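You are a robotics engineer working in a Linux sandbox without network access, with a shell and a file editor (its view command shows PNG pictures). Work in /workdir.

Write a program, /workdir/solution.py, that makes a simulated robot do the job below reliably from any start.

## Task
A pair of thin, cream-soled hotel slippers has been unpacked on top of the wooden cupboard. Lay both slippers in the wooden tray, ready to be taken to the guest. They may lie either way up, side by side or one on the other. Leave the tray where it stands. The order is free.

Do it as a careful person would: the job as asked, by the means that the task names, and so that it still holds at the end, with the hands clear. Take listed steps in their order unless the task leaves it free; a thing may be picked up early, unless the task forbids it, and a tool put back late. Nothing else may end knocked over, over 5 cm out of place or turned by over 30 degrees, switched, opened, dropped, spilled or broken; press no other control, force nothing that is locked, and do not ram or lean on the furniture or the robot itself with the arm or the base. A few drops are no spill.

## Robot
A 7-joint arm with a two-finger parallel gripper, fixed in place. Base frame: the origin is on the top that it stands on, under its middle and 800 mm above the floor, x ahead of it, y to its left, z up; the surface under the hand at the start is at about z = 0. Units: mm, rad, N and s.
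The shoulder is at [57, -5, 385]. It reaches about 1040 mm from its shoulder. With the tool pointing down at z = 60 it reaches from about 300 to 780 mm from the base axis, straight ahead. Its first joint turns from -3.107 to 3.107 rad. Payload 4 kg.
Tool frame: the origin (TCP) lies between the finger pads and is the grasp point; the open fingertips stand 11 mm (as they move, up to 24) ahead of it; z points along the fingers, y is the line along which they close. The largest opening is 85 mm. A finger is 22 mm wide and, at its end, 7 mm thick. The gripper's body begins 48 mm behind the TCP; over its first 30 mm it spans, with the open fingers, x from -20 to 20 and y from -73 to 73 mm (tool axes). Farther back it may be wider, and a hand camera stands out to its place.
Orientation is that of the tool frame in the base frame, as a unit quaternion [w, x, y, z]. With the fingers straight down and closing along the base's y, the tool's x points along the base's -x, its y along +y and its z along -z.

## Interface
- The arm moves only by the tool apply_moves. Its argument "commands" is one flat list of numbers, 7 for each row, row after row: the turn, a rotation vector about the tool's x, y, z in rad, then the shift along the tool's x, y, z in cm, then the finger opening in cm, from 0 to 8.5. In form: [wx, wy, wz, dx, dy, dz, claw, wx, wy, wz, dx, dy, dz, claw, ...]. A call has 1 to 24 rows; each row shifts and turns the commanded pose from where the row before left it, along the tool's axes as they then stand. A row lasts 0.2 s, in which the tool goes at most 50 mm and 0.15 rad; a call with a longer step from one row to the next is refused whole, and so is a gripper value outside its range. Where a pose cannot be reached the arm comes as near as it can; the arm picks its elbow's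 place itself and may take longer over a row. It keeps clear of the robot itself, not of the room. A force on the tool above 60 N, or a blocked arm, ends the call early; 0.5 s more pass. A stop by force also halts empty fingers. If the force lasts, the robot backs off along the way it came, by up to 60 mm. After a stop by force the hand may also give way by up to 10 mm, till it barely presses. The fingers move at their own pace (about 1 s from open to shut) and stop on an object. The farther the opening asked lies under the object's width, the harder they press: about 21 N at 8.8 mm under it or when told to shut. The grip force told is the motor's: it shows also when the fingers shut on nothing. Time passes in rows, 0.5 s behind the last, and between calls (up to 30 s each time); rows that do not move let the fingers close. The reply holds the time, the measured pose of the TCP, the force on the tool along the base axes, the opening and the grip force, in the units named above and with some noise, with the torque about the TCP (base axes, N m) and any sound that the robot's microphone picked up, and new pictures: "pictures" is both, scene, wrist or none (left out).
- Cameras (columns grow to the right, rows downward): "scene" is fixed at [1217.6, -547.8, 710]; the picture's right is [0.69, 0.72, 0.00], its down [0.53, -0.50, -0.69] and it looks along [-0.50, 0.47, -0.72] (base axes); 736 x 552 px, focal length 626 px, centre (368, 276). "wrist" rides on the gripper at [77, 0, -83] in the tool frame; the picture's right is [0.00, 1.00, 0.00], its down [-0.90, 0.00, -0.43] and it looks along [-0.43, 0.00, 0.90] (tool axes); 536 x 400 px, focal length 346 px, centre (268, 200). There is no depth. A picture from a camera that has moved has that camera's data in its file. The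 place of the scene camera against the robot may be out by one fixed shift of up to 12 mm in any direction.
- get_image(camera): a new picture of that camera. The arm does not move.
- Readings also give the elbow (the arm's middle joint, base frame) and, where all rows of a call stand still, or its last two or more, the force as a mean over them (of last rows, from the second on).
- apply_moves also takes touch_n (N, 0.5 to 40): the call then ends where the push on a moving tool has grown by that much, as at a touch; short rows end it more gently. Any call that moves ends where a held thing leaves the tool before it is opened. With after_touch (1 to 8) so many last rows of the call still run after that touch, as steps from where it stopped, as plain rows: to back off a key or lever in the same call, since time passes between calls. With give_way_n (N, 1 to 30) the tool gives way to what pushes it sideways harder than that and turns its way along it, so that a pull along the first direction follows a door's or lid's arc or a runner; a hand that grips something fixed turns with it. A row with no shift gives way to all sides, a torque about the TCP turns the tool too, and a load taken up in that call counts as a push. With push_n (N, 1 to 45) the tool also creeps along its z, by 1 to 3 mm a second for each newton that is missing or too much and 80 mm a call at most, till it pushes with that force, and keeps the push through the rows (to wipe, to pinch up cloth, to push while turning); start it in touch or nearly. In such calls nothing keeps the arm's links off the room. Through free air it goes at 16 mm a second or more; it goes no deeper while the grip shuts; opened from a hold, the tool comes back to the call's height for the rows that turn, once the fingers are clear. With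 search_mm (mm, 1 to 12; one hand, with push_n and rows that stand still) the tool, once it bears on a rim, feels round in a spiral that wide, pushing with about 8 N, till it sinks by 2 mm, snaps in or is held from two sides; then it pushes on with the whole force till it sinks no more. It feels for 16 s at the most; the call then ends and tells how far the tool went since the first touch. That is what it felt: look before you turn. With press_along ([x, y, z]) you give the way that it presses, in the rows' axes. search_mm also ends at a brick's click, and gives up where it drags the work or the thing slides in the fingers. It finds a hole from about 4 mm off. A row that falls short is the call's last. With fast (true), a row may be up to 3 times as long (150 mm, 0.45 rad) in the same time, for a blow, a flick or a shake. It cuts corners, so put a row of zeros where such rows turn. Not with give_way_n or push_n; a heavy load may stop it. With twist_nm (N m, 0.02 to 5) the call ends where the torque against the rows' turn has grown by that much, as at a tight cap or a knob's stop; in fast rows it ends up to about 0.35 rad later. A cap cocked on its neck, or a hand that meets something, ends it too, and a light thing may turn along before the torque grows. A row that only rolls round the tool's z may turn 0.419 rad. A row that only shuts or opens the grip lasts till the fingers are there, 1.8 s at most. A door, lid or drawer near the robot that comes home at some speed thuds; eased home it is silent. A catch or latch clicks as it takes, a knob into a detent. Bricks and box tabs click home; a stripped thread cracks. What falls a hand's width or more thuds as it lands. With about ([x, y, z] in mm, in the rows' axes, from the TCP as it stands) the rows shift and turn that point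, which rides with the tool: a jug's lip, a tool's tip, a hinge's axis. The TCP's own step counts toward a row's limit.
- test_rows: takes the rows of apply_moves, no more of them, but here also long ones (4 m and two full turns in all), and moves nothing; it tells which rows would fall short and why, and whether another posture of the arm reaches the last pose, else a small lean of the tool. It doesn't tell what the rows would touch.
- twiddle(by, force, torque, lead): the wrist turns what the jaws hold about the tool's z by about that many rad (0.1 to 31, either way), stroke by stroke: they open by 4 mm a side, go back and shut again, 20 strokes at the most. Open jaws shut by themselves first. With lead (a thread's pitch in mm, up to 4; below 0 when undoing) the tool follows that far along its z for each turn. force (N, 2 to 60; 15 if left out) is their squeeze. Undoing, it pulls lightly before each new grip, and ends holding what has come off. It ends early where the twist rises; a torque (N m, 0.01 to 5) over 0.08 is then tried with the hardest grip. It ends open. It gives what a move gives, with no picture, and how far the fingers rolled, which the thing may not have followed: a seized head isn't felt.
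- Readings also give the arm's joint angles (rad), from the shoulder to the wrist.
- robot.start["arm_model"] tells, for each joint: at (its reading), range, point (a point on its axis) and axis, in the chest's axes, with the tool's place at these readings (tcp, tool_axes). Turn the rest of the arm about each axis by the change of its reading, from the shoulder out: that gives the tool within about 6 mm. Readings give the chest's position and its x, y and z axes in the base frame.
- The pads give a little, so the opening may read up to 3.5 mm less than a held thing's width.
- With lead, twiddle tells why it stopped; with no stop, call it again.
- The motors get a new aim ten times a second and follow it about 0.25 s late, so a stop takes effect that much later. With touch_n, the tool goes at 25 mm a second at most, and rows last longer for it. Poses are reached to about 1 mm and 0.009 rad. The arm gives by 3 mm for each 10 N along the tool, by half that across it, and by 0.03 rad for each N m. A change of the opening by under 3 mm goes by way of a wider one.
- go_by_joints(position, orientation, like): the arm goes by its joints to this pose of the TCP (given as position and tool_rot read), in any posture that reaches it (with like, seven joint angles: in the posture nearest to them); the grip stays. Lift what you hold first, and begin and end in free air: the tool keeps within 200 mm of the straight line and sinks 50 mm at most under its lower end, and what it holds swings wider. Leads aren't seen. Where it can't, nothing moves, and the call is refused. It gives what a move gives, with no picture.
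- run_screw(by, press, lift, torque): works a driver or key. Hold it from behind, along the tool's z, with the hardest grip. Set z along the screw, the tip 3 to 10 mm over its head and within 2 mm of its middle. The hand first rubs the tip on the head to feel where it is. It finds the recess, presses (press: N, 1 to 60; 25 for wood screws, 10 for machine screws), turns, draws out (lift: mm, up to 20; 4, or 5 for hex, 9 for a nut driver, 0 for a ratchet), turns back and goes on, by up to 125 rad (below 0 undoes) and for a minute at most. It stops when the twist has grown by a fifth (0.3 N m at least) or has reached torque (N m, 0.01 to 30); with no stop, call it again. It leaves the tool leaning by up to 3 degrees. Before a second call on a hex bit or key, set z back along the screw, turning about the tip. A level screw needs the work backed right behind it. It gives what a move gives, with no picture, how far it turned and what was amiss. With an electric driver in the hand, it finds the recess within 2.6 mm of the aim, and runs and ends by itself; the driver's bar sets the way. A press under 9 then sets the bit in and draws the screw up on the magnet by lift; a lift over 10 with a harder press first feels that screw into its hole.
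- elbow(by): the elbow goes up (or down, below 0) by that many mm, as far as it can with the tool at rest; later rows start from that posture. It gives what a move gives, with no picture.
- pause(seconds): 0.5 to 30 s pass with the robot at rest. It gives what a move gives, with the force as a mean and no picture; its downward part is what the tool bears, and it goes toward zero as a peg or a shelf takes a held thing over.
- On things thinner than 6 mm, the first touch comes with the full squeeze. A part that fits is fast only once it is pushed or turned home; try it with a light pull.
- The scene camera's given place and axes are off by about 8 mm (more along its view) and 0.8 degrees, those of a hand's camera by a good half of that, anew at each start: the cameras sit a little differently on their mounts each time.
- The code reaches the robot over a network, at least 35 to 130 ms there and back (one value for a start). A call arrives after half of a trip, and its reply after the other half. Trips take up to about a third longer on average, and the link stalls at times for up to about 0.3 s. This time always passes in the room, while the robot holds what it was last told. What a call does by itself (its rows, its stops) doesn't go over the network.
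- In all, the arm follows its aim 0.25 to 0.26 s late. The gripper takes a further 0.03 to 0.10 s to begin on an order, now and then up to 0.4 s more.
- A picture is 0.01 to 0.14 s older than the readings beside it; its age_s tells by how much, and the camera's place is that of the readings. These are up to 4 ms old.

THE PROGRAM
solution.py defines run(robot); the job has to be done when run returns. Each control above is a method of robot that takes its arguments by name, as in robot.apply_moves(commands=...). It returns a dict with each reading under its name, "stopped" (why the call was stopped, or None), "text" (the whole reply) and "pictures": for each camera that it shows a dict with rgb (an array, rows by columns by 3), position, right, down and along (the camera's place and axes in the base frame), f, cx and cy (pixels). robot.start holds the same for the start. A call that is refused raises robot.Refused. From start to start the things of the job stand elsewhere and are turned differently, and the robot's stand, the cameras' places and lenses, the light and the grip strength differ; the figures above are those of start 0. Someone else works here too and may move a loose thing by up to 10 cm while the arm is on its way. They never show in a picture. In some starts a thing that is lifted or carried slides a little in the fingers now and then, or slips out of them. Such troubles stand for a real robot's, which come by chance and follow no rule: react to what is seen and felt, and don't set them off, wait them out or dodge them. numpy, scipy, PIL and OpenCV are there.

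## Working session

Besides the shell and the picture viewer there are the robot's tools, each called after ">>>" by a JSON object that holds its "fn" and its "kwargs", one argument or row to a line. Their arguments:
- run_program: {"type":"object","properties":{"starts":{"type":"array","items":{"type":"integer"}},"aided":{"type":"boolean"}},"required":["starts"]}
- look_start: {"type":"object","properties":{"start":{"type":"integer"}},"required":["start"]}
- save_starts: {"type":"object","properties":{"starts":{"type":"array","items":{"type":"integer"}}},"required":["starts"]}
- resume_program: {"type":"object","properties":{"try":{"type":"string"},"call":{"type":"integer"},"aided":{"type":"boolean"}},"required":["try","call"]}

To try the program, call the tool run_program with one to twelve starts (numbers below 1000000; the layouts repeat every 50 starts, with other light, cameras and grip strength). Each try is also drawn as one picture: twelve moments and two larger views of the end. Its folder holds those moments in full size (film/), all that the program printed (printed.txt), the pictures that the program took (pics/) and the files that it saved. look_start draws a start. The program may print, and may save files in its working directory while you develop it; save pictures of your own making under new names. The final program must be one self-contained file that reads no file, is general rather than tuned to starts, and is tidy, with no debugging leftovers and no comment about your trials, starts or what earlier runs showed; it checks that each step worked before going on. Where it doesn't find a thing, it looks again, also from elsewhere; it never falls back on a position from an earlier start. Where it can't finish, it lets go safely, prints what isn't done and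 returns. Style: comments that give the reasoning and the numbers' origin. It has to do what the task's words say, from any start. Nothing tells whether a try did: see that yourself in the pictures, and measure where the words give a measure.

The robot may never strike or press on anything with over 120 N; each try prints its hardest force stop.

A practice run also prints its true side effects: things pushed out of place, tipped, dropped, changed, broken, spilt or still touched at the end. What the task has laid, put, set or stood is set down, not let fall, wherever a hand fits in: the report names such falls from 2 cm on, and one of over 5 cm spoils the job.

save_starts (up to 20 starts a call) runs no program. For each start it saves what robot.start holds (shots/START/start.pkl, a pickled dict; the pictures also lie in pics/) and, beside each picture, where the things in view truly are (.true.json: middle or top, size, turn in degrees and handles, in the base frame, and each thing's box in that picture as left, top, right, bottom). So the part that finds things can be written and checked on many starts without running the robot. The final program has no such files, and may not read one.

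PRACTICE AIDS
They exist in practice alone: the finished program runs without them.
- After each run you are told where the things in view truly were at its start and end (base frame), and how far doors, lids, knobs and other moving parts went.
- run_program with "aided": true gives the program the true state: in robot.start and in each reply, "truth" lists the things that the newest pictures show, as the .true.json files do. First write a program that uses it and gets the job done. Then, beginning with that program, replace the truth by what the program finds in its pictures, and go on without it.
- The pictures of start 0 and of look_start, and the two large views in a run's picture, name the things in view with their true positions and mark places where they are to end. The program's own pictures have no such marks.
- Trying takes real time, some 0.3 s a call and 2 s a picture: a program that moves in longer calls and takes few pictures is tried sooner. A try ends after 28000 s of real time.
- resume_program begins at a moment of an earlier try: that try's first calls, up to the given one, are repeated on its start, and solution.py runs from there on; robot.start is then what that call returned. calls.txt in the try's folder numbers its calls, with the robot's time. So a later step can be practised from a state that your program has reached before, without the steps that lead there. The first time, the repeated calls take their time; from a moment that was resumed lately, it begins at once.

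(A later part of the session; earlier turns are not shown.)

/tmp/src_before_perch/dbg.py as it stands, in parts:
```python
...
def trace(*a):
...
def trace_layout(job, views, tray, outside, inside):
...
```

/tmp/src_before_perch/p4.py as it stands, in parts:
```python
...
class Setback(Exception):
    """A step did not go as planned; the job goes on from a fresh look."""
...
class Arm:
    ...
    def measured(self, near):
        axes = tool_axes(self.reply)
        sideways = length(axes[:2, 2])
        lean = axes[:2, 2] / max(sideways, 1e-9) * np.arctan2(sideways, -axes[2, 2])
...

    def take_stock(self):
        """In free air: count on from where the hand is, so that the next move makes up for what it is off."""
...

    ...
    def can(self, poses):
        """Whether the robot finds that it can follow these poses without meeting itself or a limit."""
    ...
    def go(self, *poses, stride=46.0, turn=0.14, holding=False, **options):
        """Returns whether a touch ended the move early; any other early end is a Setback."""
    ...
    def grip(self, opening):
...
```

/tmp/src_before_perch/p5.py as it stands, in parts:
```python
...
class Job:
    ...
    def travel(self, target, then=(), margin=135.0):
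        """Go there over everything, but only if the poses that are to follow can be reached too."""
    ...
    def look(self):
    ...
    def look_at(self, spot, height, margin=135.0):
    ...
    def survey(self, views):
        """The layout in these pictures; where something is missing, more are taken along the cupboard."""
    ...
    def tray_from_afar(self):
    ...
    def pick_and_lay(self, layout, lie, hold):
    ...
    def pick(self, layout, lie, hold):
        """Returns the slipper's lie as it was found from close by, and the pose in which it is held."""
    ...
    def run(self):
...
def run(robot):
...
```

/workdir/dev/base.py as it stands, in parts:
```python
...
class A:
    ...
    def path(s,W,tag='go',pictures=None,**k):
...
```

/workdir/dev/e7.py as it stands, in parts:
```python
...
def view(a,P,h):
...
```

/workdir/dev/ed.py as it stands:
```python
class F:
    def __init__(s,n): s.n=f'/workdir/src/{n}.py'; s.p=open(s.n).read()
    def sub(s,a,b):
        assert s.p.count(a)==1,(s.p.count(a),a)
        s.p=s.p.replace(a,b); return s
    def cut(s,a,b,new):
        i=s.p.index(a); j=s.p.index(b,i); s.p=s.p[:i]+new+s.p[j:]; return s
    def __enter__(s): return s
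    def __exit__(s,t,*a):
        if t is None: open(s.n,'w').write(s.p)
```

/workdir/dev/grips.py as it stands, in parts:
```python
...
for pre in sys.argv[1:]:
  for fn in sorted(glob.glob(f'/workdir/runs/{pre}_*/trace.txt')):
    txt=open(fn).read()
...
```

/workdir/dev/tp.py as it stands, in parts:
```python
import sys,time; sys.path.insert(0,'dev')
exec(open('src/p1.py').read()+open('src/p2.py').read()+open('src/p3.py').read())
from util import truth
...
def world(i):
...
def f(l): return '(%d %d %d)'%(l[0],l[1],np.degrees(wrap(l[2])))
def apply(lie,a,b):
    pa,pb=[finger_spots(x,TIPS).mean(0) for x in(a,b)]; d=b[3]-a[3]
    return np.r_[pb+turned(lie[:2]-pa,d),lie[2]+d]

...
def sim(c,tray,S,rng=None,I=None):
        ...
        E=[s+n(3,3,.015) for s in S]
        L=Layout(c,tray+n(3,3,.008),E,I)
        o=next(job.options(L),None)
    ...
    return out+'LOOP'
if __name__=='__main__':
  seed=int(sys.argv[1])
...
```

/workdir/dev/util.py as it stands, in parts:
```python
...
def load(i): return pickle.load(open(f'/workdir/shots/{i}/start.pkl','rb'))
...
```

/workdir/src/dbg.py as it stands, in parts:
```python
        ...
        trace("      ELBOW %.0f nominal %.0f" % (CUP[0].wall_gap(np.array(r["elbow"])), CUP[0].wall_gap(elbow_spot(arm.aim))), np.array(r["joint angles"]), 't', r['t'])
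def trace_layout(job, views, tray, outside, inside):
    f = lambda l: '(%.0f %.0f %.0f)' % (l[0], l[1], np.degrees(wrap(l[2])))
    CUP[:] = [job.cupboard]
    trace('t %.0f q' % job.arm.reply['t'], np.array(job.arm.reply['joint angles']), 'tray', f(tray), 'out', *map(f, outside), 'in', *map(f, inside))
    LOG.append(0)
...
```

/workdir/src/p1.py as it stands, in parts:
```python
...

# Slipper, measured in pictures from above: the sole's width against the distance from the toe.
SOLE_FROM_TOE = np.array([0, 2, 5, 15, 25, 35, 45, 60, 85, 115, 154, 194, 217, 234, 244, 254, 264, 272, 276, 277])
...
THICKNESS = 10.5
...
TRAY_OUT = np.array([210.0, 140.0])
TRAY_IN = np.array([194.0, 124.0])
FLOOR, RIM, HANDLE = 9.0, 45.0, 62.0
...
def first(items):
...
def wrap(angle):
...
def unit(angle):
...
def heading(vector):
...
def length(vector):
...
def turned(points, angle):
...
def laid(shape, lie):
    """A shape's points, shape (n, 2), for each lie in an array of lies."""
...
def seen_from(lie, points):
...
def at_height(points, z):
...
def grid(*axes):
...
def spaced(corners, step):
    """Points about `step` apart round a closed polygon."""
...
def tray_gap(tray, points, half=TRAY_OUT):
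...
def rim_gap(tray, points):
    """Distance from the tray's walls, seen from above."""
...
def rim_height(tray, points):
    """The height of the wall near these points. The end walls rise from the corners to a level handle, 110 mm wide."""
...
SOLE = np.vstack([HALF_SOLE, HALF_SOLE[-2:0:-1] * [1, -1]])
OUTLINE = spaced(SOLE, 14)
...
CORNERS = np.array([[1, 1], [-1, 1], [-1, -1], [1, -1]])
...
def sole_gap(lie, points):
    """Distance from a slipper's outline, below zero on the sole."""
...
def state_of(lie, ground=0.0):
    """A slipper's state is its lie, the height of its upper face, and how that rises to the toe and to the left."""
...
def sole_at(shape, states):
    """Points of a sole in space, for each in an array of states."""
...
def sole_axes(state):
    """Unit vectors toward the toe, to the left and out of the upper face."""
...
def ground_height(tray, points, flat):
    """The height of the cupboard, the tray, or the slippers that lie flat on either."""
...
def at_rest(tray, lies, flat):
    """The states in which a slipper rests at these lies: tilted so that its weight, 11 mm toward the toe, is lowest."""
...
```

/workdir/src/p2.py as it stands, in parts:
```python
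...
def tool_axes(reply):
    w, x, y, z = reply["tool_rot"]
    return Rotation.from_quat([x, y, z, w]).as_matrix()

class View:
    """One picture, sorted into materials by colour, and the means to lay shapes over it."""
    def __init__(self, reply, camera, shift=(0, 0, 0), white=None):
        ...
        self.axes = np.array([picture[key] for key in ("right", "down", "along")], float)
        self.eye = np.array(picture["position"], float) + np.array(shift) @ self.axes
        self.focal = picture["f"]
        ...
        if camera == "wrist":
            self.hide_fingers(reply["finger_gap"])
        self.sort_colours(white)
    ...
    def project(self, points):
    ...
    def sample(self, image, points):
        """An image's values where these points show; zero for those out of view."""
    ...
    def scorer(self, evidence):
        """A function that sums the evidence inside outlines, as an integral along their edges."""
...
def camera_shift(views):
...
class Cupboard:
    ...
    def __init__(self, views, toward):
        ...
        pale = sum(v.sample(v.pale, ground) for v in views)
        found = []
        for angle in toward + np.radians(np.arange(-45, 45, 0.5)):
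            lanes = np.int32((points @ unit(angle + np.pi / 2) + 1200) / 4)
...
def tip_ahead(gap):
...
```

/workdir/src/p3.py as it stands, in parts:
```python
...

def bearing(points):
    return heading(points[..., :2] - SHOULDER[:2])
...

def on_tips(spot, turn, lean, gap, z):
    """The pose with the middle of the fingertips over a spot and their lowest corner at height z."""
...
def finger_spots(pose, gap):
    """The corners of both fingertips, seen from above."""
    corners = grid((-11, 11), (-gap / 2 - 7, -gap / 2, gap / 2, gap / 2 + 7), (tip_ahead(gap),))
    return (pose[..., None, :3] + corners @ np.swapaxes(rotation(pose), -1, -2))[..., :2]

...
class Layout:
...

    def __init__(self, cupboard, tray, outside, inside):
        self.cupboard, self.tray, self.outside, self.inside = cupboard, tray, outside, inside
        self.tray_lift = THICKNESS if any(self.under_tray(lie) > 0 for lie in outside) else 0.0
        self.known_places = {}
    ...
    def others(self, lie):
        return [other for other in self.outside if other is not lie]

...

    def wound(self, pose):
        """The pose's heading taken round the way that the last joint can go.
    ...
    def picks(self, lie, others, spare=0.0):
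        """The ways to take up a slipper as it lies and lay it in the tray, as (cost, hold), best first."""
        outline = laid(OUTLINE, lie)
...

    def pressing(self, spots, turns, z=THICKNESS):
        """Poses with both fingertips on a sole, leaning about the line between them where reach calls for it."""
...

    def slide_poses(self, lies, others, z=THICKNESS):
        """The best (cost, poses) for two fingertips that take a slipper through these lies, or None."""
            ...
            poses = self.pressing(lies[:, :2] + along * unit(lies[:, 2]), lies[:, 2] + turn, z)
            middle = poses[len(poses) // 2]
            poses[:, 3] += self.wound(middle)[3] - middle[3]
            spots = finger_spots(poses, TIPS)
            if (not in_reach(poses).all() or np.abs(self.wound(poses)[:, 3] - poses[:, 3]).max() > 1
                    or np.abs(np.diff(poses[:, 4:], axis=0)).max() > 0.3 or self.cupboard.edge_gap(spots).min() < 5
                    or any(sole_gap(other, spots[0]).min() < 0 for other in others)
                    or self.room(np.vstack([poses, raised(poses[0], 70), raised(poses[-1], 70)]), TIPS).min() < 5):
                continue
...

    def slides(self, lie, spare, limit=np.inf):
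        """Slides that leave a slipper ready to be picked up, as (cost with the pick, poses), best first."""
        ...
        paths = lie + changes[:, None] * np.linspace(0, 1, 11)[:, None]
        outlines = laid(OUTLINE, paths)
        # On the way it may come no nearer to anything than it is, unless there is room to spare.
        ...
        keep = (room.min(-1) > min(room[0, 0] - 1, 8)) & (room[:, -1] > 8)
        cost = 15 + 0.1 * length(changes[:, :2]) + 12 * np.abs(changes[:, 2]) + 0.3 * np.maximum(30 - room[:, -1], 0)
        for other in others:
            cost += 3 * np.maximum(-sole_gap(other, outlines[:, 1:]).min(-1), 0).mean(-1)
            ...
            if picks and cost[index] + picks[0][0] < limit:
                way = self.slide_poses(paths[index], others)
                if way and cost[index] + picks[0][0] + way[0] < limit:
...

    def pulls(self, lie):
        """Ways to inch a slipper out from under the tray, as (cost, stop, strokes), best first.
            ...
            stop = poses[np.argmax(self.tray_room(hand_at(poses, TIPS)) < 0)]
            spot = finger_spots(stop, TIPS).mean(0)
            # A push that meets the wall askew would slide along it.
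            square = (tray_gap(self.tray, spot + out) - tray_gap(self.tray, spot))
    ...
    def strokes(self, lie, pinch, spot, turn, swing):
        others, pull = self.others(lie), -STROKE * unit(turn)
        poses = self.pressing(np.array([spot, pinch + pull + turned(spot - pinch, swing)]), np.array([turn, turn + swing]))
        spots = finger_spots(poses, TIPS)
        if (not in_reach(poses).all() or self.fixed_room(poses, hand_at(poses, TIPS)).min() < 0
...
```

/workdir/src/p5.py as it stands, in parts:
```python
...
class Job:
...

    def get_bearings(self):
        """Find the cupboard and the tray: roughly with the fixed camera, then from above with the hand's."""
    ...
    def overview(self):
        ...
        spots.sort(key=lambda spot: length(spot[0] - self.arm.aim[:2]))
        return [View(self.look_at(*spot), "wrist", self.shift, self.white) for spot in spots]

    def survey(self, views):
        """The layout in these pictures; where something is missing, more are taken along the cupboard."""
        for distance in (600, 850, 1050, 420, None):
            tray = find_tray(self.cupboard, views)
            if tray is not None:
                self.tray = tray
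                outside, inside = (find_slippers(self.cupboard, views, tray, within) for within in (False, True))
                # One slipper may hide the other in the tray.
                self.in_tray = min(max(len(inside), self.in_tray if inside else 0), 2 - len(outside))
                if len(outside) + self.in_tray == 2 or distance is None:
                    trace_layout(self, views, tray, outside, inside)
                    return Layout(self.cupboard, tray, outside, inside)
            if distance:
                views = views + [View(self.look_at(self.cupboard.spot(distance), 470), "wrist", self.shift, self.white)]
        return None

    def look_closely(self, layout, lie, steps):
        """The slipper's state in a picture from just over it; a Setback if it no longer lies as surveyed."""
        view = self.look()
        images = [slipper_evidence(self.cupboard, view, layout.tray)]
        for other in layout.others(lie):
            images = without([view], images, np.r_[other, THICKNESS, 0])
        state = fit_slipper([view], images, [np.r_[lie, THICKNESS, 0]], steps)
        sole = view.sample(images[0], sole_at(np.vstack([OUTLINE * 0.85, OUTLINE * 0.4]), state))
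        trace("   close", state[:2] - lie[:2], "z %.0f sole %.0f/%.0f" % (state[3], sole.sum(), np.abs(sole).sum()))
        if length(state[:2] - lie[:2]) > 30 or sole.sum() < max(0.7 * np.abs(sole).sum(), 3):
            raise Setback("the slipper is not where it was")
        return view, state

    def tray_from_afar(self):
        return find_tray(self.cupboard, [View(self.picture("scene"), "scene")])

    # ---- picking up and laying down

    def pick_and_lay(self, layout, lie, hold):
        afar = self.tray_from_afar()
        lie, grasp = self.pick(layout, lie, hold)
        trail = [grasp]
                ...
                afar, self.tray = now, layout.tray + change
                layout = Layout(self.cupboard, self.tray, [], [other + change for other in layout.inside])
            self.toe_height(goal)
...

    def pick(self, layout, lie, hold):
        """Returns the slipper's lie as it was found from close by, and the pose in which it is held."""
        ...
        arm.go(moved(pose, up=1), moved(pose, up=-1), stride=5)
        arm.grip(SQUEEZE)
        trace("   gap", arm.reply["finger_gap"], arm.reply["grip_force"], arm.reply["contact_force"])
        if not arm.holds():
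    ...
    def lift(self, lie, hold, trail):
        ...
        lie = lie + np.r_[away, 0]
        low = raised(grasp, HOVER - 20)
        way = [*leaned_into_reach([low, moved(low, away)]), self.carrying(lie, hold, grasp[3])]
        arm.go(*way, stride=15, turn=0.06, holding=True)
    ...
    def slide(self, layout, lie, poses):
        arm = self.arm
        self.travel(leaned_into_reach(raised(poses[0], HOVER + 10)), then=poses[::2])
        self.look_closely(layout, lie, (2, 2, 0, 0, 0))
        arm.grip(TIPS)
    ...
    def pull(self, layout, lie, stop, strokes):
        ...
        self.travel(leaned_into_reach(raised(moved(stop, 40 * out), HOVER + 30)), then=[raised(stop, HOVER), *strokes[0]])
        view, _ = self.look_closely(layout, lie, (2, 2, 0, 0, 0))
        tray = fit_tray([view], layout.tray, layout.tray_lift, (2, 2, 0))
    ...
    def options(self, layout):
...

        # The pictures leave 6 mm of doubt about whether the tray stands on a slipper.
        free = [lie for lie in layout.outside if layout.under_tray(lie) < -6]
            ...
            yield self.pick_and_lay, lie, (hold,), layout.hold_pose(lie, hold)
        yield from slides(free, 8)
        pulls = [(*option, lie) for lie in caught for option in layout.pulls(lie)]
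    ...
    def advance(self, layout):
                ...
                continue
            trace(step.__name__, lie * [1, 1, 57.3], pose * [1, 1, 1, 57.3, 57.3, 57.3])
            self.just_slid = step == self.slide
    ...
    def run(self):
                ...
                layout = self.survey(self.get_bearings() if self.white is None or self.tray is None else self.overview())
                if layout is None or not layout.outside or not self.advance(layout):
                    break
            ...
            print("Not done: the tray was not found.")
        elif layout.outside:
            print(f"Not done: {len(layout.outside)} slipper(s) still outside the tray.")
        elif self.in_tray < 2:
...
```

```bash
cd /workdir && cat > dev/pv.py <<'EOF'
"""offline perception on the pictures of a run: python3 dev/pv.py RUN [which survey: -1] -> overlays"""
import sys,json,glob,re,time,os
exec(open('src/p1.py').read()+open('src/p2.py').read()+open('src/p3.py').read())
from PIL import Image
np.set_printoptions(precision=0,suppress=True,linewidth=200)
def reply(fn):
    j=json.load(open(fn[:-4]+'.json')); j['rgb']=np.array(Image.open(fn).convert('RGB'))
    r,d,a=[np.array(j[k]) for k in('right','down','along')]
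    s,c=0.431,0.902
    R=np.c_[-s*a-c*d,r,c*a-s*d]; q=Rotation.from_matrix(R).as_quat()
    return {'pictures':{'wrist':j},'position':np.array(j['position'])-R@[77,0,-83],'tool_rot':[q[3],*q[:3]],'finger_gap':85.}
def surveys(run):
    W=sorted(glob.glob(run+'/pics/*_wrist.png'))[1:]
    R=[reply(w) for w in W]
    hi=[r['pictures']['wrist']['position'][2]>400 for r in R]
    groups=[];cur=[]
    for r,h in zip(R,hi):
        if h: cur.append(r)
        elif cur: groups.append(cur);cur=[]
    if cur: groups.append(cur)
    g0=groups[0][:2]
    shift=camera_shift([View(r,'wrist') for r in g0]); white=View(g0[0],'wrist',shift).white
    G=[[View(r,'wrist',shift,white) for r in g] for g in groups]
    ang=heading(G[0][1].eye[:2]); c=Cupboard(G[0][:2],ang)
    return c,G
def draw(views,tray,states):
    ims=[]
    for v in views[:2]:
        im=np.uint8(255*(v.rgb/255)**.7).copy()
        for s,col in states: cv2.polylines(im,[np.int32(v.project(sole_at(SOLE,s))*16)],True,col,1,shift=4)
        ims.append(im)
    return np.hstack(ims)[:,:,::-1]
def dropped(run):
    m=re.search(r'DROPPED.*?(\[\{.*\])',open(run+'/trace.txt').read())
    return [t for t in eval(m.group(1))] if m else []
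def true_state(t):
    c=np.array(t['corners']); d=[np.linalg.norm(c[i]-c[(i+1)%4]) for i in range(4)]
    return np.array(t['centre'])
if __name__=='__main__':
    from multiprocessing import Pool
    def one(run):
        c,G=surveys(run); out=run+'\n'
        txt=open(run+'/trace.txt').read(); k=len(re.findall(r'^t \d+ q',txt.split('DROPPED')[0],re.M))
        views=G[k][:3] if len(G[k])==3 else G[k][:2]; t0=time.time()
        tray=find_tray(c,views); o,i,p=find_slippers(c,views,tray)
        D=[1,1,57.3,1,57.3,57.3]
        out+='  out %s in %s perched %s  %.0fs\n'%([x*D[:3] for x in o],[x*D[:3] for x in i],[x*D for x in p],time.time()-t0)
        for s in p:
            com=sole_at(np.array([[11.,0]]),s)[0]-5*sole_axes(s)[2]
            T=dropped(run); t=min(T,key=lambda t:length(np.array(t['centre'])-com)); C=np.array(t['corners'])
            fw,le,n=sole_axes(s)
            out+='  err %s corners off plane %s\n'%(com-t['centre'],(C-com)@n)
        cv2.imwrite('/tmp/pv_%s.jpg'%run[-3:],draw(views,tray,[(state_of(x),(255,0,255)) for x in o]+[(state_of(x,FLOOR),(0,255,255)) for x in i]+[(x,(255,0,0)) for x in p]))
        return out.replace('array','')
    with Pool(4) as P:
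        for o in P.imap(one,sys.argv[1:]): print(o,end='')
EOF
nproc; rm -f /tmp/pv_*; time python3 dev/pv.py runs/025_*; python3 dev/st.py 3 520 /tmp/pv_*.jpg
```

```text
2
runs/025_start202
  out [] in [([651.,  49., 185.])] perched [([588.,  11.,  16.,  53.,  -8.,   9.])]  18s
  err [-4. -0.  4.] corners off plane [ -4. -13.  -0.   6.]
runs/025_start207
  out [] in [([520., 103., 195.])] perched [([327., -12.,  24.,  44.,  14.,  -1.])]  19s
  err [28. 19. 36.] corners off plane [-54. -54.   5.   5.]
runs/025_start209
  out [] in [([650.,  29.,  64.])] perched [([451.,  94., 215.,  41., -11.,   8.])]  18s
  err [2. 2. 4.] corners off plane [-1. -3. -3. -3.]
runs/025_start211
  out [([483.,  92., 292.])] in [([695.,  81., 122.])] perched []  6s
runs/025_start217
  out [([302., -79.,   8.])] in [] perched [([606., -24.,  95.,  39.,   1., -31.])]  22s
  err [4. 3. 4.] corners off plane [-2.  1.  1. -4.]
runs/025_start222
  out [([452.,  82., 211.])] in [([852.,  75.,  10.])] perched []  9s
runs/025_start225
  out [([352., -29.,   9.])] in [([587.,  68., 176.])] perched [([413.,  -5., 206.,  42., -13.,  -2.])]  22s
  err [45. 18. 29.] corners off plane [-37. -44.   6.  12.]
runs/025_start228
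  out [([299., -30.,   8.])] in [] perched [([677.,  57., 264.,  43.,   1., -25.])]  23s
  err [-2.  0.  3.] corners off plane [-5. -3. -1. -1.]
runs/025_start235
  out [] in [([693.,  51., 185.])] perched [([538.,  24., 357.,  66., -13.,   4.])]  19s
  err [5. 2. 4.] corners off plane [ -6.   1.  -3. -10.]
runs/025_start237
  out [([376.,  41.,  15.])] in [([637.,  40., 253.])] perched []  9s
runs/025_start242
  out [([353., -31.,   8.])] in [] perched [([574., 127., 181.,  59.,  17.,  -1.])]  12s
  err [-0. -1. -1.] corners off plane [-0. -5.  1.  5.]
runs/025_start245
  out [] in [([661., 100.,  13.])] perched [([445., 127., 186.,  64., -23.,   2.])]  12s
  err [9. 1. 1.] corners off plane [6. 9. 5. 1.]
real	1m4.945s
user	1m51.568s
sys	0m11.694s
```

View /workdir/m0.png

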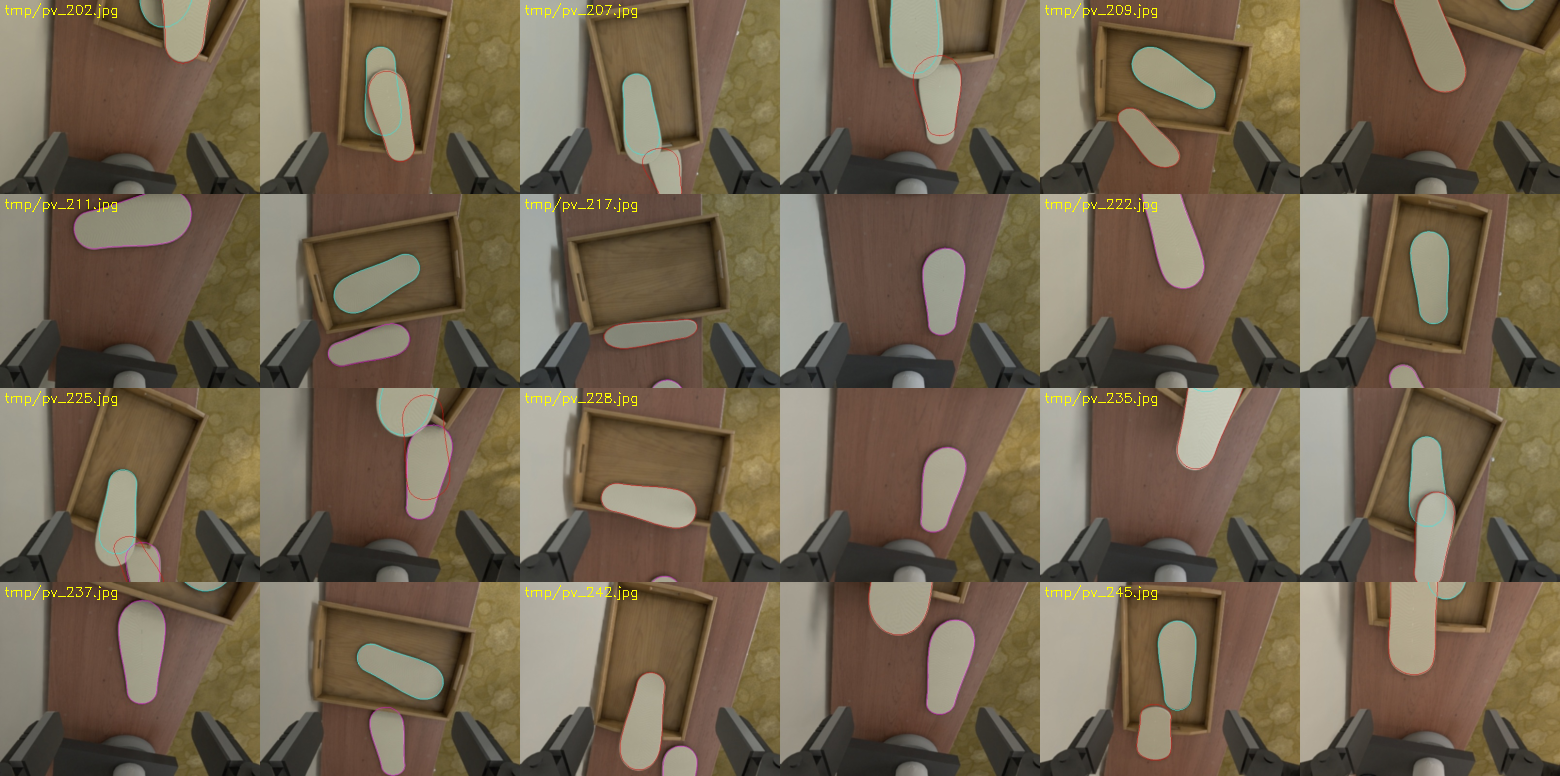

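```bash
cd /workdir && cat > /tmp/e4.py <<'EOF'
import sys; sys.path.insert(0,'dev')
from ed import F
with F('p2') as f:
    f.cut('def rim_crossing(', 'def find_slippers(', '''def rim_crossing(views, tray):
    """Points along the longest piece of the tray's rim that shows cream, if it is 30 mm or more."""
    ring = laid(spaced(CORNERS * (TRAY_OUT + TRAY_IN) / 2, 3), tray)
    points = at_height(ring, rim_height(tray, ring))
    votes = sum(view.sample(np.select([view.blind, view.cream], [0, 1], -1), points) for view in views)
    runs = ndimage.uniform_filter1d(np.float32(votes > 0.5), 10, mode="wrap") > 0.95
    if not runs.any():
        return None
    pieces = ndimage.label(runs)[0]
    return ring[pieces == np.argmax(np.bincount(pieces[runs]))]


def fit_perched(cupboard, views, tray, crossing, flat):
    """The state of the slipper that rests on this piece of the rim, beside or on these flat ones."""
    # Part of it may show against the other slipper, so what is not pale at all tells the most.
    images = [slipper_evidence(cupboard, view, tray, "anywhere") * np.where(view.pale, 1, 3) for view in views]
    images = without(views, images, [state_of(lie, FLOOR * (tray_gap(tray, lie) < 0)) for lie in flat])
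    scorers, edge = [view.scorer(image) for view, image in zip(views, images)], spaced(SOLE, 4)

    def score(lies):
        outlines = sole_at(edge, at_rest(tray, lies, flat))
        bare = sole_gap(np.zeros(3), turned(crossing - lies[:, None, :2], -lies[:, 2:])).max(-1)
        return sum(scorer(outlines) for scorer in scorers) - 1000 * np.maximum(bare - 3, 0)

    lies = grid(np.arange(-126, 127, 18), np.arange(-45, 46, 15), np.arange(36) * np.pi / 18)
    lies[:, :2] = crossing.mean(0) + turned(lies[:, :2], lies[:, 2])
    scores, sectors = score(lies), np.arange(len(lies)) % 36 // 6
    # Heel and toe are much alike, so the best start in each of six directions is followed up.
    fits = np.array([climb(score, lies[np.argmax(np.where(sectors == sector, scores, -np.inf))], (6, 6, 0.06))
                     for sector in range(6)])
    return at_rest(tray, fits, flat)[np.argmax(score(fits))]


''')
    f.sub("    spot, outside, inside, perched = rim_crossing", "    crossing, outside, inside, perched = rim_crossing")
    f.sub("range(1 if spot is None else 2):\n        if spot is not None:", "range(1 if crossing is None else 2):\n        if crossing is not None:")
    f.sub("views, tray, spot, (inside", "views, tray, crossing, (inside")
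EOF
python3 /tmp/e4.py; sed -i 's/Pool(4)/Pool(2)/' dev/pv.py; python3 dev/pv.py runs/025_start{202,207,209,217,225,228,235,242,245}; for s in 202 207 209 217 225 228 235 242 245; do python3 - <<EOF
import re,numpy as np
m=re.search(r'DROPPED.*?(\[\{.*\])',open('runs/025_start$s/trace.txt').read())
t=max(eval(m.group(1)),key=lambda t:t['centre'][2]);c=np.array(t['corners']);d=[np.linalg.norm(c[i]-c[(i+1)%4]) for i in range(4)]
i=int(np.argmin(d)); heel=(c[i]+c[(i+1)%4])/2; toe=(c[(i+2)%4]+c[(i+3)%4])/2; v=toe-heel
print($s,'true heading %.0f slope %.0f'%(np.degrees(np.arctan2(v[1],v[0]))%360,np.degrees(np.arcsin(v[2]/np.linalg.norm(v)))))
EOF
done
```

```text
runs/025_start202
  out [] in [([651.,  49., 185.])] perched [([592.,  13.,  16.,  53.,  -8.,   9.])]  11s
  err [0. 1. 4.] corners off plane [ -4. -14.  -1.   5.]
runs/025_start207
  out [([302., -28.,  18.])] in [] perched [([526., 102., 194.,  48.,  11.,   7.])]  10s
  err [ 2.  1. -0.] corners off plane [-8. -1.  8.  0.]
runs/025_start209
  out [] in [([650.,  29.,  64.])] perched [([453.,  93., 217.,  41., -11.,   9.])]  8s
  err [4. 2. 4.] corners off plane [-2. -3. -2. -3.]
runs/025_start217
  out [([302., -79.,   8.])] in [] perched [([606., -24.,  95.,  39.,   1., -31.])]  9s
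  err [4. 3. 4.] corners off plane [-2.  1.  1. -4.]
runs/025_start225
  out [([350., -29.,   9.])] in [] perched [([591.,  68., 174.,  55.,  14.,  -6.])]  10s
  err [ 0. -1. -2.] corners off plane [-7.  2.  7. -3.]
runs/025_start228
  out [([299., -30.,   8.])] in [] perched [([677.,  57., 264.,  43.,   1., -25.])]  9s
  err [-2.  0.  3.] corners off plane [-5. -3. -1. -1.]
runs/025_start235
  out [] in [([693.,  51., 185.])] perched [([538.,  24., 357.,  66., -13.,   4.])]  8s
  err [5. 2. 4.] corners off plane [ -6.   1.  -3. -10.]
runs/025_start242
  out [([353., -31.,   8.])] in [] perched [([573., 127., 181.,  59.,  16.,  -2.])]  8s
  err [-1. -1. -0.] corners off plane [-1. -6.  1.  6.]
runs/025_start245
  out [] in [([661., 100.,  13.])] perched [([445., 126., 187.,  66., -23.,   3.])]  8s
  err [10.  0.  2.] corners off plane [4. 8. 5. 1.]
202 true heading 16 slope -11
207 true heading 196 slope 13
209 true heading 216 slope -12
217 true heading 93 slope 3
225 true heading 176 slope 16
228 true heading 264 slope 2
235 true heading 357 slope -15
242 true heading 181 slope 18
245 true heading 187 slope -24
```

```bash
cd /workdir && cat > /tmp/e5.py <<'EOF'
import sys; sys.path.insert(0,'dev')
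from ed import F
with F('p3') as f:
    f.sub('''def bearing(points):''', '''def pose_of(position, axes, near):
    """The pose with these tool axes, its heading taken round to within half a turn of `near`."""
    sideways = length(axes[:2, 2])
    lean = axes[:2, 2] / max(sideways, 1e-9) * np.arctan2(sideways, -axes[2, 2])
    upright = Rotation.from_rotvec([-lean[1], lean[0], 0]).apply(axes[:, 0])
    return np.r_[position, near + wrap(heading(upright) - near), lean]


def bearing(points):''')
    f.sub('''def on_tips(''', '''def shifted(pose, shift):
    return pose + np.r_[shift, 0, 0, 0]


def on_tips(''')
    f.sub('''    """The corners of both fingertips, seen from above."""''', '''    """The corners of both fingertips."""''')
    f.sub('''    return (pose[..., None, :3] + corners @ np.swapaxes(rotation(pose), -1, -2))[..., :2]''',
          '''    return pose[..., None, :3] + corners @ np.swapaxes(rotation(pose), -1, -2)''')
    f.sub("spot = finger_spots(stop, TIPS).mean(0)\n", "spot = finger_spots(stop, TIPS).mean(0)[:2]\n")
    f.sub('''    def __init__(self, cupboard, tray, outside, inside):
        self.cupboard, self.tray, self.outside, self.inside = cupboard, tray, outside, inside
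''', '''    def __init__(self, cupboard, tray, outside, inside, perched):
        self.cupboard, self.tray = cupboard, tray
        self.outside, self.inside, self.perched = outside, inside, perched
''')
    f.sub("for other in self.outside if other is not lie]", "for other in self.outside + self.perched if other is not lie]")
    f.sub('''    def wound(self, pose):''', '''    def sunk(self, pose, lie):
        """How deep the open fingertips would stand in whatever lies under this slipper."""
        tips = finger_spots(pose, OPEN)
        flat = [other for other in self.outside + self.inside if other is not lie]
        return max((ground_height(self.tray, tips, flat) - tips[:, 2]).max(), 0)

    def wound(self, pose):''')
    f.sub('''        """The ways to take up a slipper as it lies and lay it in the tray, as (cost, hold), best first."""''',
          '''        """The ways to take up a flat slipper and lay it in the tray, as (cost, hold, pose), best first."""''')
    f.cut('''        found = []
        for hold, pose in itertools.compress(''', '    def pressing(', '''        return self.priced(itertools.compress(zip(HOLDS, poses), usable))

    def perched_picks(self, state):
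        """The same for a slipper on the rim: the hand is tilted with it, and reaches past its underside if it can."""
        forward, left, normal = sole_axes(state)
        underside = sole_at(np.array([[HEEL_HOLD, 0]]), state)[0] - THICKNESS * normal
        found = []
        for lean, side in HOLDS:
            y, z = -np.cos(side) * left, np.sin(lean) * forward - np.cos(lean) * normal
            for depth in (8, 5, 2, -1, -3):
                pose = self.wound(pose_of(underside - depth * normal - tip_ahead(OPEN) * z, np.c_[np.cross(y, z), y, z], 0))
                entry = shifted(pose, -WEDGE * forward)
                ways = np.array([pose] + [shifted(entry, up * normal) for up in (0, 40, 88)])
                if (self.sunk(pose, state) < 1 and self.sunk(entry, state) < 8
                        and in_reach(ways).all() and self.room(ways, OPEN).min() > 1):
                    found.append(((lean, side), pose))
                    break
        return self.priced(found)

    def priced(self, grasps):
        found = []
        for hold, pose in grasps:
            place = self.place(hold, pose)
            if place:
                found.append((place[0] + self.twist_cost(pose) - 0.6 * np.degrees(hold[0]), hold, pose))
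        return sorted(found, key=first)

''')
    f.sub("    def pressing(self, spots, turns, z=THICKNESS):", "    def pressing(self, spots, turns, z):")
    f.sub("np.array([turn, turn + swing]))\n", "np.array([turn, turn + swing]), THICKNESS)\n")
    f.cut('    def slide_poses(', '''            middle = poses[len''', '''    def slide_poses(self, states, others, spots=(0, 40, -40, 85, -85), turns=np.arange(4) * np.pi / 2):
        """The best (cost, poses) for two fingertips that take a slipper through these states, or None."""
        found = []
        for along, turn in itertools.product(spots, turns):
            way = sole_at(np.array([[along, 0]]), states)[:, 0]
            poses = self.pressing(way[:, :2], states[:, 2] + turn, way[:, 2:])
''')
    f.sub('''            spots = finger_spots(poses, TIPS)
            if (not in_reach(poses).all() or np.abs(self.wound''', '''            tips = finger_spots(poses, TIPS)
            if (not in_reach(poses).all() or np.abs(self.wound''')
    f.sub('''self.cupboard.edge_gap(spots).min() < 5
                    or any(sole_gap(other, spots[0]).min() < 0 for other in others)
''', '''self.cupboard.edge_gap(tips).min() < 5
                    or any(sole_gap(other, tips[0]).min() < 0 for other in others)
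''')
    f.cut('    def slides(self', '        outlines = laid(OUTLINE, paths)', '''    def paths(self, lie):
        """Straight slides from this lie, with or without a turn, and what each costs."""
        changes = np.vstack([grid(np.arange(-150, 211, 30), np.arange(-150, 151, 30), np.arange(-180, 181, 15)),
                             grid(np.arange(-45, 46, 15), np.arange(-45, 46, 15), np.arange(-22.5, 23, 7.5))])
        changes[:, 2] *= np.pi / 180
        changes[:, :2] = turned(changes[:, :2], self.cupboard.angle)
        cost = 15 + 0.1 * length(changes[:, :2]) + 12 * np.abs(changes[:, 2])
        return lie[:3] + changes[:, None] * np.linspace(0, 1, 11)[:, None], cost

    def slides(self, lie, spare, limit=np.inf):
        """Slides that leave a slipper ready to be picked up, as (cost with the pick, poses), best first."""
        others = self.others(lie)
        paths, cost = self.paths(lie)
''')
    f.sub("        cost = 15 + 0.1 * length(changes[:, :2]) + 12 * np.abs(changes[:, 2]) + 0.3 * np.maximum(30 - room[:, -1], 0)\n",
          "        cost += 0.3 * np.maximum(30 - room[:, -1], 0)\n")
    f.sub("way = self.slide_poses(paths[index], others)", "way = self.slide_poses(np.array([state_of(on) for on in paths[index]]), others)")
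    f.sub('''    def pulls(self, lie):''', '''    def perched_slides(self, state):
        """Slides that take a slipper down off the rim, to the side where its low end is, best first."""
        paths, cost = self.paths(state)
        ends = paths[:, -1]
        room = np.minimum(rim_gap(self.tray, laid(OUTLINE, ends)).min(-1), self.slipper_room(ends))
        cost += np.maximum(25 - room, 0)
        # The fingertips press on the low half, side by side along a level line.
        spots = -np.sign(state[4]) * np.array([0, 40, 85])
        turns = np.array([0, np.pi]) + np.pi / 2 * (abs(state[5]) > 2 * abs(state[4]))
        found = []
        for index in np.flatnonzero(room > 6)[np.argsort(cost[room > 6])][:300]:
            states = at_rest(self.tray, paths[index], self.outside + self.inside)
            # Where the model rises a little, it would push the other slipper; where it rises much, a wall.
            rise = np.maximum(np.diff(states[:, 3]), 0).sum()
            way = rise < 7 and self.slide_poses(states, [], spots, turns)
            if way:
                found.append((cost[index] + 8 * rise + way[0], way[1]))
                if len(found) > 20:
                    break
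        return sorted(found, key=first)

    def pulls(self, lie):''')
with F('p4') as f:
    f.cut('''        axes = tool_axes(self.reply)
        sideways''', '    def take_stock', '''        return pose_of(self.reply["position"], tool_axes(self.reply), near)

''')
with F('p5') as f:
    f.cut('    def survey(', '    def tray_from_afar', '''    def survey(self, views):
        """The layout in these pictures; where something is missing, more are taken along the cupboard."""
        for distance in (600, 850, 1050, 420, None):
            tray = find_tray(self.cupboard, views)
            if tray is not None:
                self.tray, crossing = tray, rim_crossing(views, tray)
                if crossing is not None:
                    views = [self.view_of(crossing.mean(0), 400)] + views
                outside, inside, perched = find_slippers(self.cupboard, views, tray)
                # One slipper may hide the other in the tray.
                astray = len(outside + perched)
                self.in_tray = min(max(len(inside), self.in_tray if inside else 0), 2 - astray)
                if astray + self.in_tray == 2 or distance is None:
                    trace_layout(self, views, tray, outside, inside, perched)
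                    return Layout(self.cupboard, tray, outside, inside, perched)
            if distance:
                views = views + [self.view_of(self.cupboard.spot(distance), 470)]
        return None

    def look_closely(self, layout, lie, height=0):
        """The slipper's state in a picture from just over it; a Setback if it no longer lies as surveyed."""
        view = self.look()
        image = slipper_evidence(self.cupboard, view, layout.tray, "anywhere" if len(lie) == 6 else "outside")
        others = [state_of(other) for other in layout.others(lie)] + [state_of(other, FLOOR) for other in layout.inside]
        state = fit_slipper([view], without([view], [image], others), [state_of(lie)], (2, 2, 0, height, 0, 0))
        sole = view.sample(image, sole_at(np.vstack([OUTLINE * 0.85, OUTLINE * 0.4]), state))
        trace("   close", state[:2] - lie[:2], "z %.0f sole %.0f/%.0f" % (state[3], sole.sum(), np.abs(sole).sum()))
        if length(state[:2] - lie[:2]) > 30 or sole.sum() < max(0.7 * np.abs(sole).sum(), 3):
            raise Setback("the slipper is not where it was")
        return view, state

''')
    f.sub('''    def get_bearings(self):''', '''    def view_of(self, spot, height):
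        return View(self.look_at(spot, height), "wrist", self.shift, self.white)

    def get_bearings(self):''')
    f.sub('''[View(self.look_at(*spot), "wrist", self.shift, self.white) for spot in spots]''', "[self.view_of(*spot) for spot in spots]")
    f.sub('''    def pick_and_lay(self, layout, lie, hold):
        afar = self.tray_from_afar()
        lie, grasp = self.pick(layout, lie, hold)''', '''    def pick_and_lay(self, layout, lie, hold, grasp):
        afar = self.tray_from_afar()
        lie, grasp = self.pick(layout, lie, grasp)''')
    f.sub("[other + change for other in layout.inside])", "[other + change for other in layout.inside], [])")
    f.cut('    def pick(self', '        arm.grip(SQUEEZE)\n        trace("   gap"', '''    def pick(self, layout, lie, pose):
        """Returns the slipper's lie as it was found from close by, and the pose in which it is held."""
        arm, surveyed = self.arm, state_of(lie)
        forward, _, normal = sole_axes(surveyed)
        entry = shifted(pose, -WEDGE * forward)
        self.travel(shifted(entry, 88 * normal), then=[entry, pose])
        _, state = self.look_closely(layout, lie, height=2)
        # A flat slipper is held from the top itself, unless its heel stands up past the middle of the pads.
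        rise = state[3] - surveyed[3]
        pose = moved(pose, state[:2] - lie[:2], rise if len(lie) == 6 else max(rise - 20, 0))
        entry = shifted(pose, -WEDGE * forward)
        if len(lie) == 6:
            entry, pose = (moved(on, up=min(layout.sunk(on, lie), 10)) for on in (entry, pose))
        arm.go(shifted(entry, 88 * normal))
        # The pads of a tilted hand reach up to 8 mm deeper.
        over = shifted(entry, (22 if len(lie) == 6 else 14) * normal)
        if arm.go(shifted(over, 2 * normal), touch_n=6):
            raise Setback("the hand met something over the heel")
        arm.take_stock()
        arm.go(over, over)
        # The arm may stop 4 mm short, and a hold that shallow lets the toe swing down: so feel for the top.
        touched = arm.go(shifted(entry, -6 * normal), stride=2.6, touch_n=4)
        trace("   down", arm.measured(arm.aim[3])[:3] - entry[:3], arm.reply["contact_force"], touched)
        if (arm.reply["position"] - entry[:3]) @ normal > 6:
            raise Setback("a finger came down on the slipper")
        # Sliding up the heel's taper centres the slipper between the fingers.
        arm.go(shifted(pose, normal), shifted(pose, -normal), stride=5)
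''')
    f.sub("        low = raised(grasp, HOVER - 20)\n", "        low = raised(arm.aim, HOVER - 20)\n")
    f.sub('''        self.travel(leaned_into_reach(raised(poses[0], HOVER + 10)), then=poses[::2])
        self.look_closely(layout, lie, (2, 2, 0, 0, 0))''', '''        self.travel(leaned_into_reach(moved(poses[0], up=80)), then=poses[::2])
        self.look_closely(layout, lie)''')
    f.sub("view, _ = self.look_closely(layout, lie, (2, 2, 0, 0, 0))", "view, _ = self.look_closely(layout, lie)")
    f.cut('''        # The pictures leave 6 mm''', '''        yield from slides(free, 8)''', '''        for state in layout.perched:
            for _, hold, pose in layout.perched_picks(state):
                yield self.pick_and_lay, state, (hold, pose), pose
            for _, poses in layout.perched_slides(state):
                yield self.slide, state, (poses,), poses[0]
        # The pictures leave 6 mm of doubt about whether the tray stands on a slipper.
        free = [lie for lie in layout.outside if layout.under_tray(lie) < -6]
        caught = [lie for lie in layout.outside if layout.under_tray(lie) >= -6]
        picks = sorted(((cost, lie, hold, pose) for lie in layout.outside
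                        for cost, hold, pose in layout.picks(lie, layout.others(lie))), key=first)
        if picks and not self.just_slid:
            yield from slides([lie for lie in free if lie is picks[0][1]], 8, picks[0][0] - 15)
        for _, lie, hold, pose in picks:
            yield self.pick_and_lay, lie, (hold, pose), pose
''')
    f.sub("trace(step.__name__, lie * [1, 1, 57.3],", "trace(step.__name__, lie * [1, 1, 57.3, 1, 57.3, 57.3][:len(lie)],")
    f.sub("if layout is None or not layout.outside or not", "if layout is None or not layout.outside + layout.perched or not")
    f.sub('''        elif layout.outside:
            print(f"Not done: {len(layout.outside)} slipper(s) still outside the tray.")''', '''        elif layout.outside + layout.perched:
            print(f"Not done: {len(layout.outside + layout.perched)} slipper(s) not yet in the tray.")''')
with F('dbg') as f:
    f.sub("def trace_layout(job, views, tray, outside, inside):", "def trace_layout(job, views, tray, outside, inside, perched):")
    f.sub("*map(f, inside))", "*map(f, inside), *['perched %s' % (p * [1, 1, 57.3, 1, 57.3, 57.3]) for p in perched])")
    f.sub("        ims.append(im)", "        for p in perched: cv2.polylines(im, [np.int32(v.project(sole_at(SOLE, p)) * 16)], True, (255, 0, 0), 1, shift=4)\n        ims.append(im)")
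EOF
python3 /tmp/e5.py; sed -n 40,70p dev/tp.py
```

```text
            out+='pick %d/%s tip%d; '%(np.degrees(h[0]),'H' if h[1] else 'T',np.degrees(length(p[4:]-h[0]*unit(g[2])))); I.append(g); S.pop(k)
        elif step==job.slide:
            new=apply(S[k],det[0][0],det[0][-1])+n(2,2,.03); out+='slide%s %s>%s; '%('!' if L.under_tray(lie)>-6 else '',f(S[k]),f(new)); S[k]=new
        else:
            out+='pull%d x%d; '%(k,len(det[1]))
            for a,b in det[1]:
                new=S[k]+(apply(S[k],a,b)-S[k])*(rng.uniform(.7,1.05) if rng else 1)+n(1,1,.04)
                if length(laid(OUTLINE,new)).min()>FOOT_RADIUS-3: S[k]=new
    return out+'LOOP'
if __name__=='__main__':
  seed=int(sys.argv[1])
  for i in map(int,sys.argv[2:]) if sys.argv[2:] else range(50):
    c,tray,S=world(i); t0=time.time()
    print(i,sim(c,tray,S,np.random.default_rng(seed*100+i) if seed else None),'%.0fs'%(time.time()-t0),flush=True)
```

```bash
cd /workdir && python3 - <<'EOF'
s=open('dev/tp.py').read()
s=s.replace("L=Layout(c,tray+n(3,3,.008),E,I)","L=Layout(c,tray+n(3,3,.008),E,I,[])").replace("finger_spots(x,TIPS).mean(0) for","finger_spots(x,TIPS).mean(0)[:2] for")
open('dev/tp.py','w').write(s)
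EOF
cat > dev/tq.py <<'EOF'
"""random troubles: python3 dev/tq.py perch|move|drop SEED N"""
import sys; mode,seed,N=sys.argv[1],int(sys.argv[2]),int(sys.argv[3]); sys.argv=sys.argv[:1]
__name__='x'; exec(open('dev/tp.py').read())
from multiprocessing import Pool
def perch(k):
    rng=np.random.default_rng(seed*1000+k); i=rng.integers(50); c,tray,S=world(i)
    while True:
        lie=np.r_[c.spot(rng.uniform(380,tray[:2]@c.along+40))+rng.normal(size=2)*45,rng.uniform(0,6.28) if rng.random()<.5 else c.angle+np.pi*rng.integers(2)+rng.normal()*.4]
        if rim_gap(tray,laid(spaced(SOLE,4),lie)).min()<-7 and c.wall_gap(laid(OUTLINE,lie)).min()>-10 and c.edge_gap(lie)>30: break
    if rng.random()<.5: I=[Layout(c,tray,[],[],[]).place(HOLDS[0] if rng.random()<.5 else HOLDS[1]) or Layout(c,tray,[],[],[]).place(HOLDS[0])]; I=[I[0][1]] if I[0] else []; O=[]
    else: I=[]; O=[s for s in S[:1] if Layout(c,tray,[],[],[]).under_tray(s)<0]
    st=at_rest(tray,lie[None],I+O)[0]; L=Layout(c,tray,O,I,[st]); t0=time.time()
    p=L.perched_picks(st); s=L.perched_slides(st)
    return '%s %s L%d tray %s st %s rel %s picks %d slides %d %.0fs'%('P' if p else 'S' if s else 'NONE',k,i,f(tray),st*[1,1,57.3,1,57.3,57.3],seen_from(tray,st),len(p),len(s),time.time()-t0)
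def ok(c,tray,S):
    L=Layout(c,tray,[],[],[])
    return all(L.slipper_room(s)>-3 for s in S) and c.wall_gap(laid(CORNERS*TRAY_OUT,tray)).min()>-12 and c.edge_gap(tray)>60 and length(laid(CORNERS*TRAY_OUT,tray)).min()>120
def move(k):
    rng=np.random.default_rng(seed*1000+k); i=rng.integers(50); c,tray,S=world(i)
    for _ in range(300):
        w=rng.integers(3); d=np.r_[unit(rng.uniform(0,6.28))*rng.uniform(40,100),rng.normal()*.25]
        T=[s.copy() for s in S]+[tray.copy()]; T[w]+=d; L=Layout(c,T[2],[],[],[])
        if ok(c,T[2],T[:2]) and all(L.under_tray(s)<0 for j,s in enumerate(T[:2]) if w in(j,2)) and (w==2 or sole_gap(T[0],laid(OUTLINE,T[1])).min()>0) and T[2][:2]@c.along<1000: break
    else: return 'skip'
    r=sim(c,T[2],T[:2],rng)
    return '%s %s L%d w%d %s'%('BAD' if 'STUCK' in r or 'LOOP' in r else 'ok',k,i,w,r)
def drop(k):
    rng=np.random.default_rng(seed*1000+k); i=rng.integers(50); c,tray,S=world(i); L=Layout(c,tray,[],[],[])
    for _ in range(300):
        lie=np.r_[c.spot(rng.uniform(270,600))+rng.normal(size=2)*50,rng.uniform(0,6.28)]
        if L.under_tray(lie)<0 and L.slipper_room(lie)>-3: break
    else: return 'skip'
    r=sim(c,tray,[lie]+[S[rng.integers(2)]]*int(rng.random()<.6),rng)
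    return '%s %s L%d %s %s'%('BAD' if 'STUCK' in r or 'LOOP' in r else 'ok',k,i,f(lie),r)
with Pool(2) as P:
    for o in P.imap(globals()[mode],range(N)): print(o,flush=True)
EOF
export OMP_NUM_THREADS=1 OPENBLAS_NUM_THREADS=1; time python3 dev/tq.py perch 1 120 > /tmp/perch.txt; cut -d' ' -f1 /tmp/perch.txt | sort | uniq -c; grep -c "slides 0" /tmp/perch.txt; grep NONE /tmp/perch.txt | cut -c1-150
```

```text
0Traceback (most recent call last):
  File "/workdir/dev/tq.py", line 36, in <module>
    for o in P.imap(globals()[mode],range(N)): print(o,flush=True)
             ~~~~~~^^^^^^^^^^^^^^^^^^^^^^^^^^
    raise value
    put(task)
    ~~~^^^^^^
    self._send_bytes(_ForkingPickler.dumps(obj))
                     ~~~~~~~~~~~~~~~~~~~~~^^^^^
    cls(buf, protocol).dump(obj)
    ~~~~~~~~~~~~~~~~~~~~~~~^^^^^
_pickle.PicklingError: Can't pickle <function perch at 0x7f2a8a397740>: import of module 'x' failed

real	0m1.723s
user	0m0.837s
sys	0m0.307s
```

```bash
cd /workdir && sed -i "s/^__name__='x'; exec(open('dev\/tp.py').read())/exec(open('dev\/tp.py').read().split('if __name__')[0])/" dev/tq.py; export OMP_NUM_THREADS=1 OPENBLAS_NUM_THREADS=1; time python3 dev/tq.py perch 1 120 > /tmp/perch.txt; cut -d' ' -f1 /tmp/perch.txt | sort | uniq -c; grep -c "slides 0" /tmp/perch.txt; grep NONE /tmp/perch.txt | cut -c1-150
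```

```text
      4 NONE
     99 P
     17 S
5
NONE 10 L34 tray (970 -6 -74) st [926. -24. 216.  46.   7.  -2.] rel [  6. -47.] picks 0 slides 0 2s
NONE 23 L13 tray (932 91 -172) st [935.  27. -10.  44.   3. -11.] rel [ 6. 64.] picks 0 slides 0 3s
NONE 28 L29 tray (642 -7 168) st [474. 119. 229.  55.  -2.  28.] rel [191. -88.] picks 0 slides 0 3s
NONE 46 L0 tray (879 2 136) st [824. -47. 152.  45.   3.  13.] rel [ 5. 74.] picks 0 slides 0 3s
real	2m8.131s
user	3m48.417s
sys	0m17.628s
```

```bash
cd /workdir && cat > /tmp/e6.py <<'EOF'
import sys; sys.path.insert(0,'dev')
from ed import F
with F('p3') as f:
    f.sub('''        # The fingertips press on the low half, side by side along a level line.
        spots = -np.sign(state[4]) * np.array([0, 40, 85])
''', '''        # The fingertips press on the low half, if they can side by side along a level line.
        spots = [along for along in SPOTS if along * state[4] < 5]
''')
    f.sub("way = rise < 7 and self.slide_poses(states, [], spots, turns)",
          "way = rise < 7 and (self.slide_poses(states, [], spots, turns)\n                                or self.slide_poses(states, [], spots, turns + np.pi / 2))")
    f.sub("spots=(0, 40, -40, 85, -85), turns", "spots=SPOTS, turns")
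    f.sub("STROKE = 22.0 ", "SPOTS = (0, 40, -40, 85, -85)   # where along a sole the fingertips may press\nSTROKE = 22.0 ")
EOF
python3 /tmp/e6.py; export OMP_NUM_THREADS=1 OPENBLAS_NUM_THREADS=1; python3 dev/tq.py perch 1 50 | grep NONE | cut -c1-150; time python3 dev/tq.py move 1 100 > /tmp/move.txt;  cut -d' ' -f1 /tmp/move.txt | sort | uniq -c; grep BAD /tmp/move.txt | cut -c1-260
```

```text
NONE 10 L34 tray (970 -6 -74) st [926. -24. 216.  46.   7.  -2.] rel [  6. -47.] picks 0 slides 0 4s
      6 BAD
     91 ok
      3 skip
BAD 4 L36 w1 pull1 x1; pull0 x3; pull0 x3; pull0 x2; slide (182 -99 19)>(247 -73 95); pick 0/H tip0; STUCK tray (564 -45 176)(322 166 -172)u-18
BAD 9 L36 w1 pull0 x3; pull1 x1; pull0 x3; pull0 x1; slide (190 -116 14)>(251 -91 88); pick 0/H tip0; STUCK tray (564 -45 176)(366 182 -172)u-19
BAD 13 L7 w1 pick -28/T tip0; STUCK tray (630 87 -162)(233 169 -151)u-46
BAD 71 L36 w1 pull1 x1; pull0 x3; pull0 x3; pull0 x1; pull0 x1; slide (180 -115 11)>(245 -87 86); pick 0/H tip0; STUCK tray (564 -45 176)(317 166 -173)u-19
BAD 77 L36 w1 pull1 x1; pull0 x3; pull0 x3; slide (214 -103 26)>(244 -72 98); pick 0/H tip0; STUCK tray (564 -45 176)(320 172 -171)u-29
BAD 86 L36 w1 pull1 x1; pull0 x3; pull0 x3; pull0 x1; pull0 x1; slide (193 -111 9)>(251 -80 82); pick 0/H tip0; STUCK tray (564 -45 176)(335 178 -174)u-22
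real	5m49.895s
user	10m6.173s
sys	0m23.708s
```

```bash
cd /workdir && export OMP_NUM_THREADS=1 OPENBLAS_NUM_THREADS=1; time python3 dev/tq.py drop 1 100 > /tmp/drop.txt;  cut -d' ' -f1 /tmp/drop.txt | sort | uniq -c; grep BAD /tmp/drop.txt | cut -c1-260
```

```text
      7 BAD
     93 ok
BAD 4 L36 (239 -27 -139) pull0 x1; STUCK tray (564 -45 176)(217 -25 -140)u-17
BAD 25 L36 (285 78 -85) pull0 x1; pull1 x1; pull1 x3; pull1 x3; pull1 x1; STUCK tray (564 -45 176)(266 87 -86)u-25 (232 20 -135)u-13
BAD 66 L47 (248 103 -114) STUCK tray (553 53 136)(248 102 -113)u-8
BAD 71 L36 (312 158 176) pull0 x1; STUCK tray (564 -45 176)(304 172 -177)u-28
BAD 86 L36 (263 7 116) pull0 x1; slide (235 -8 123)>(206 -102 109); pick 0/H tip0; pull0 x3; pull0 x3; pull0 x2; STUCK tray (564 -45 176)(231 -12 -130)u-20
BAD 90 L14 (260 123 69) STUCK tray (566 135 173)(262 117 69)u-14 (234 113 -179)u20
BAD 93 L43 (336 13 -172) STUCK tray (766 30 -4)(335 14 -172)u-86 (320 69 -177)u-104
real	4m54.291s
user	8m30.207s
sys	0m20.009s
```

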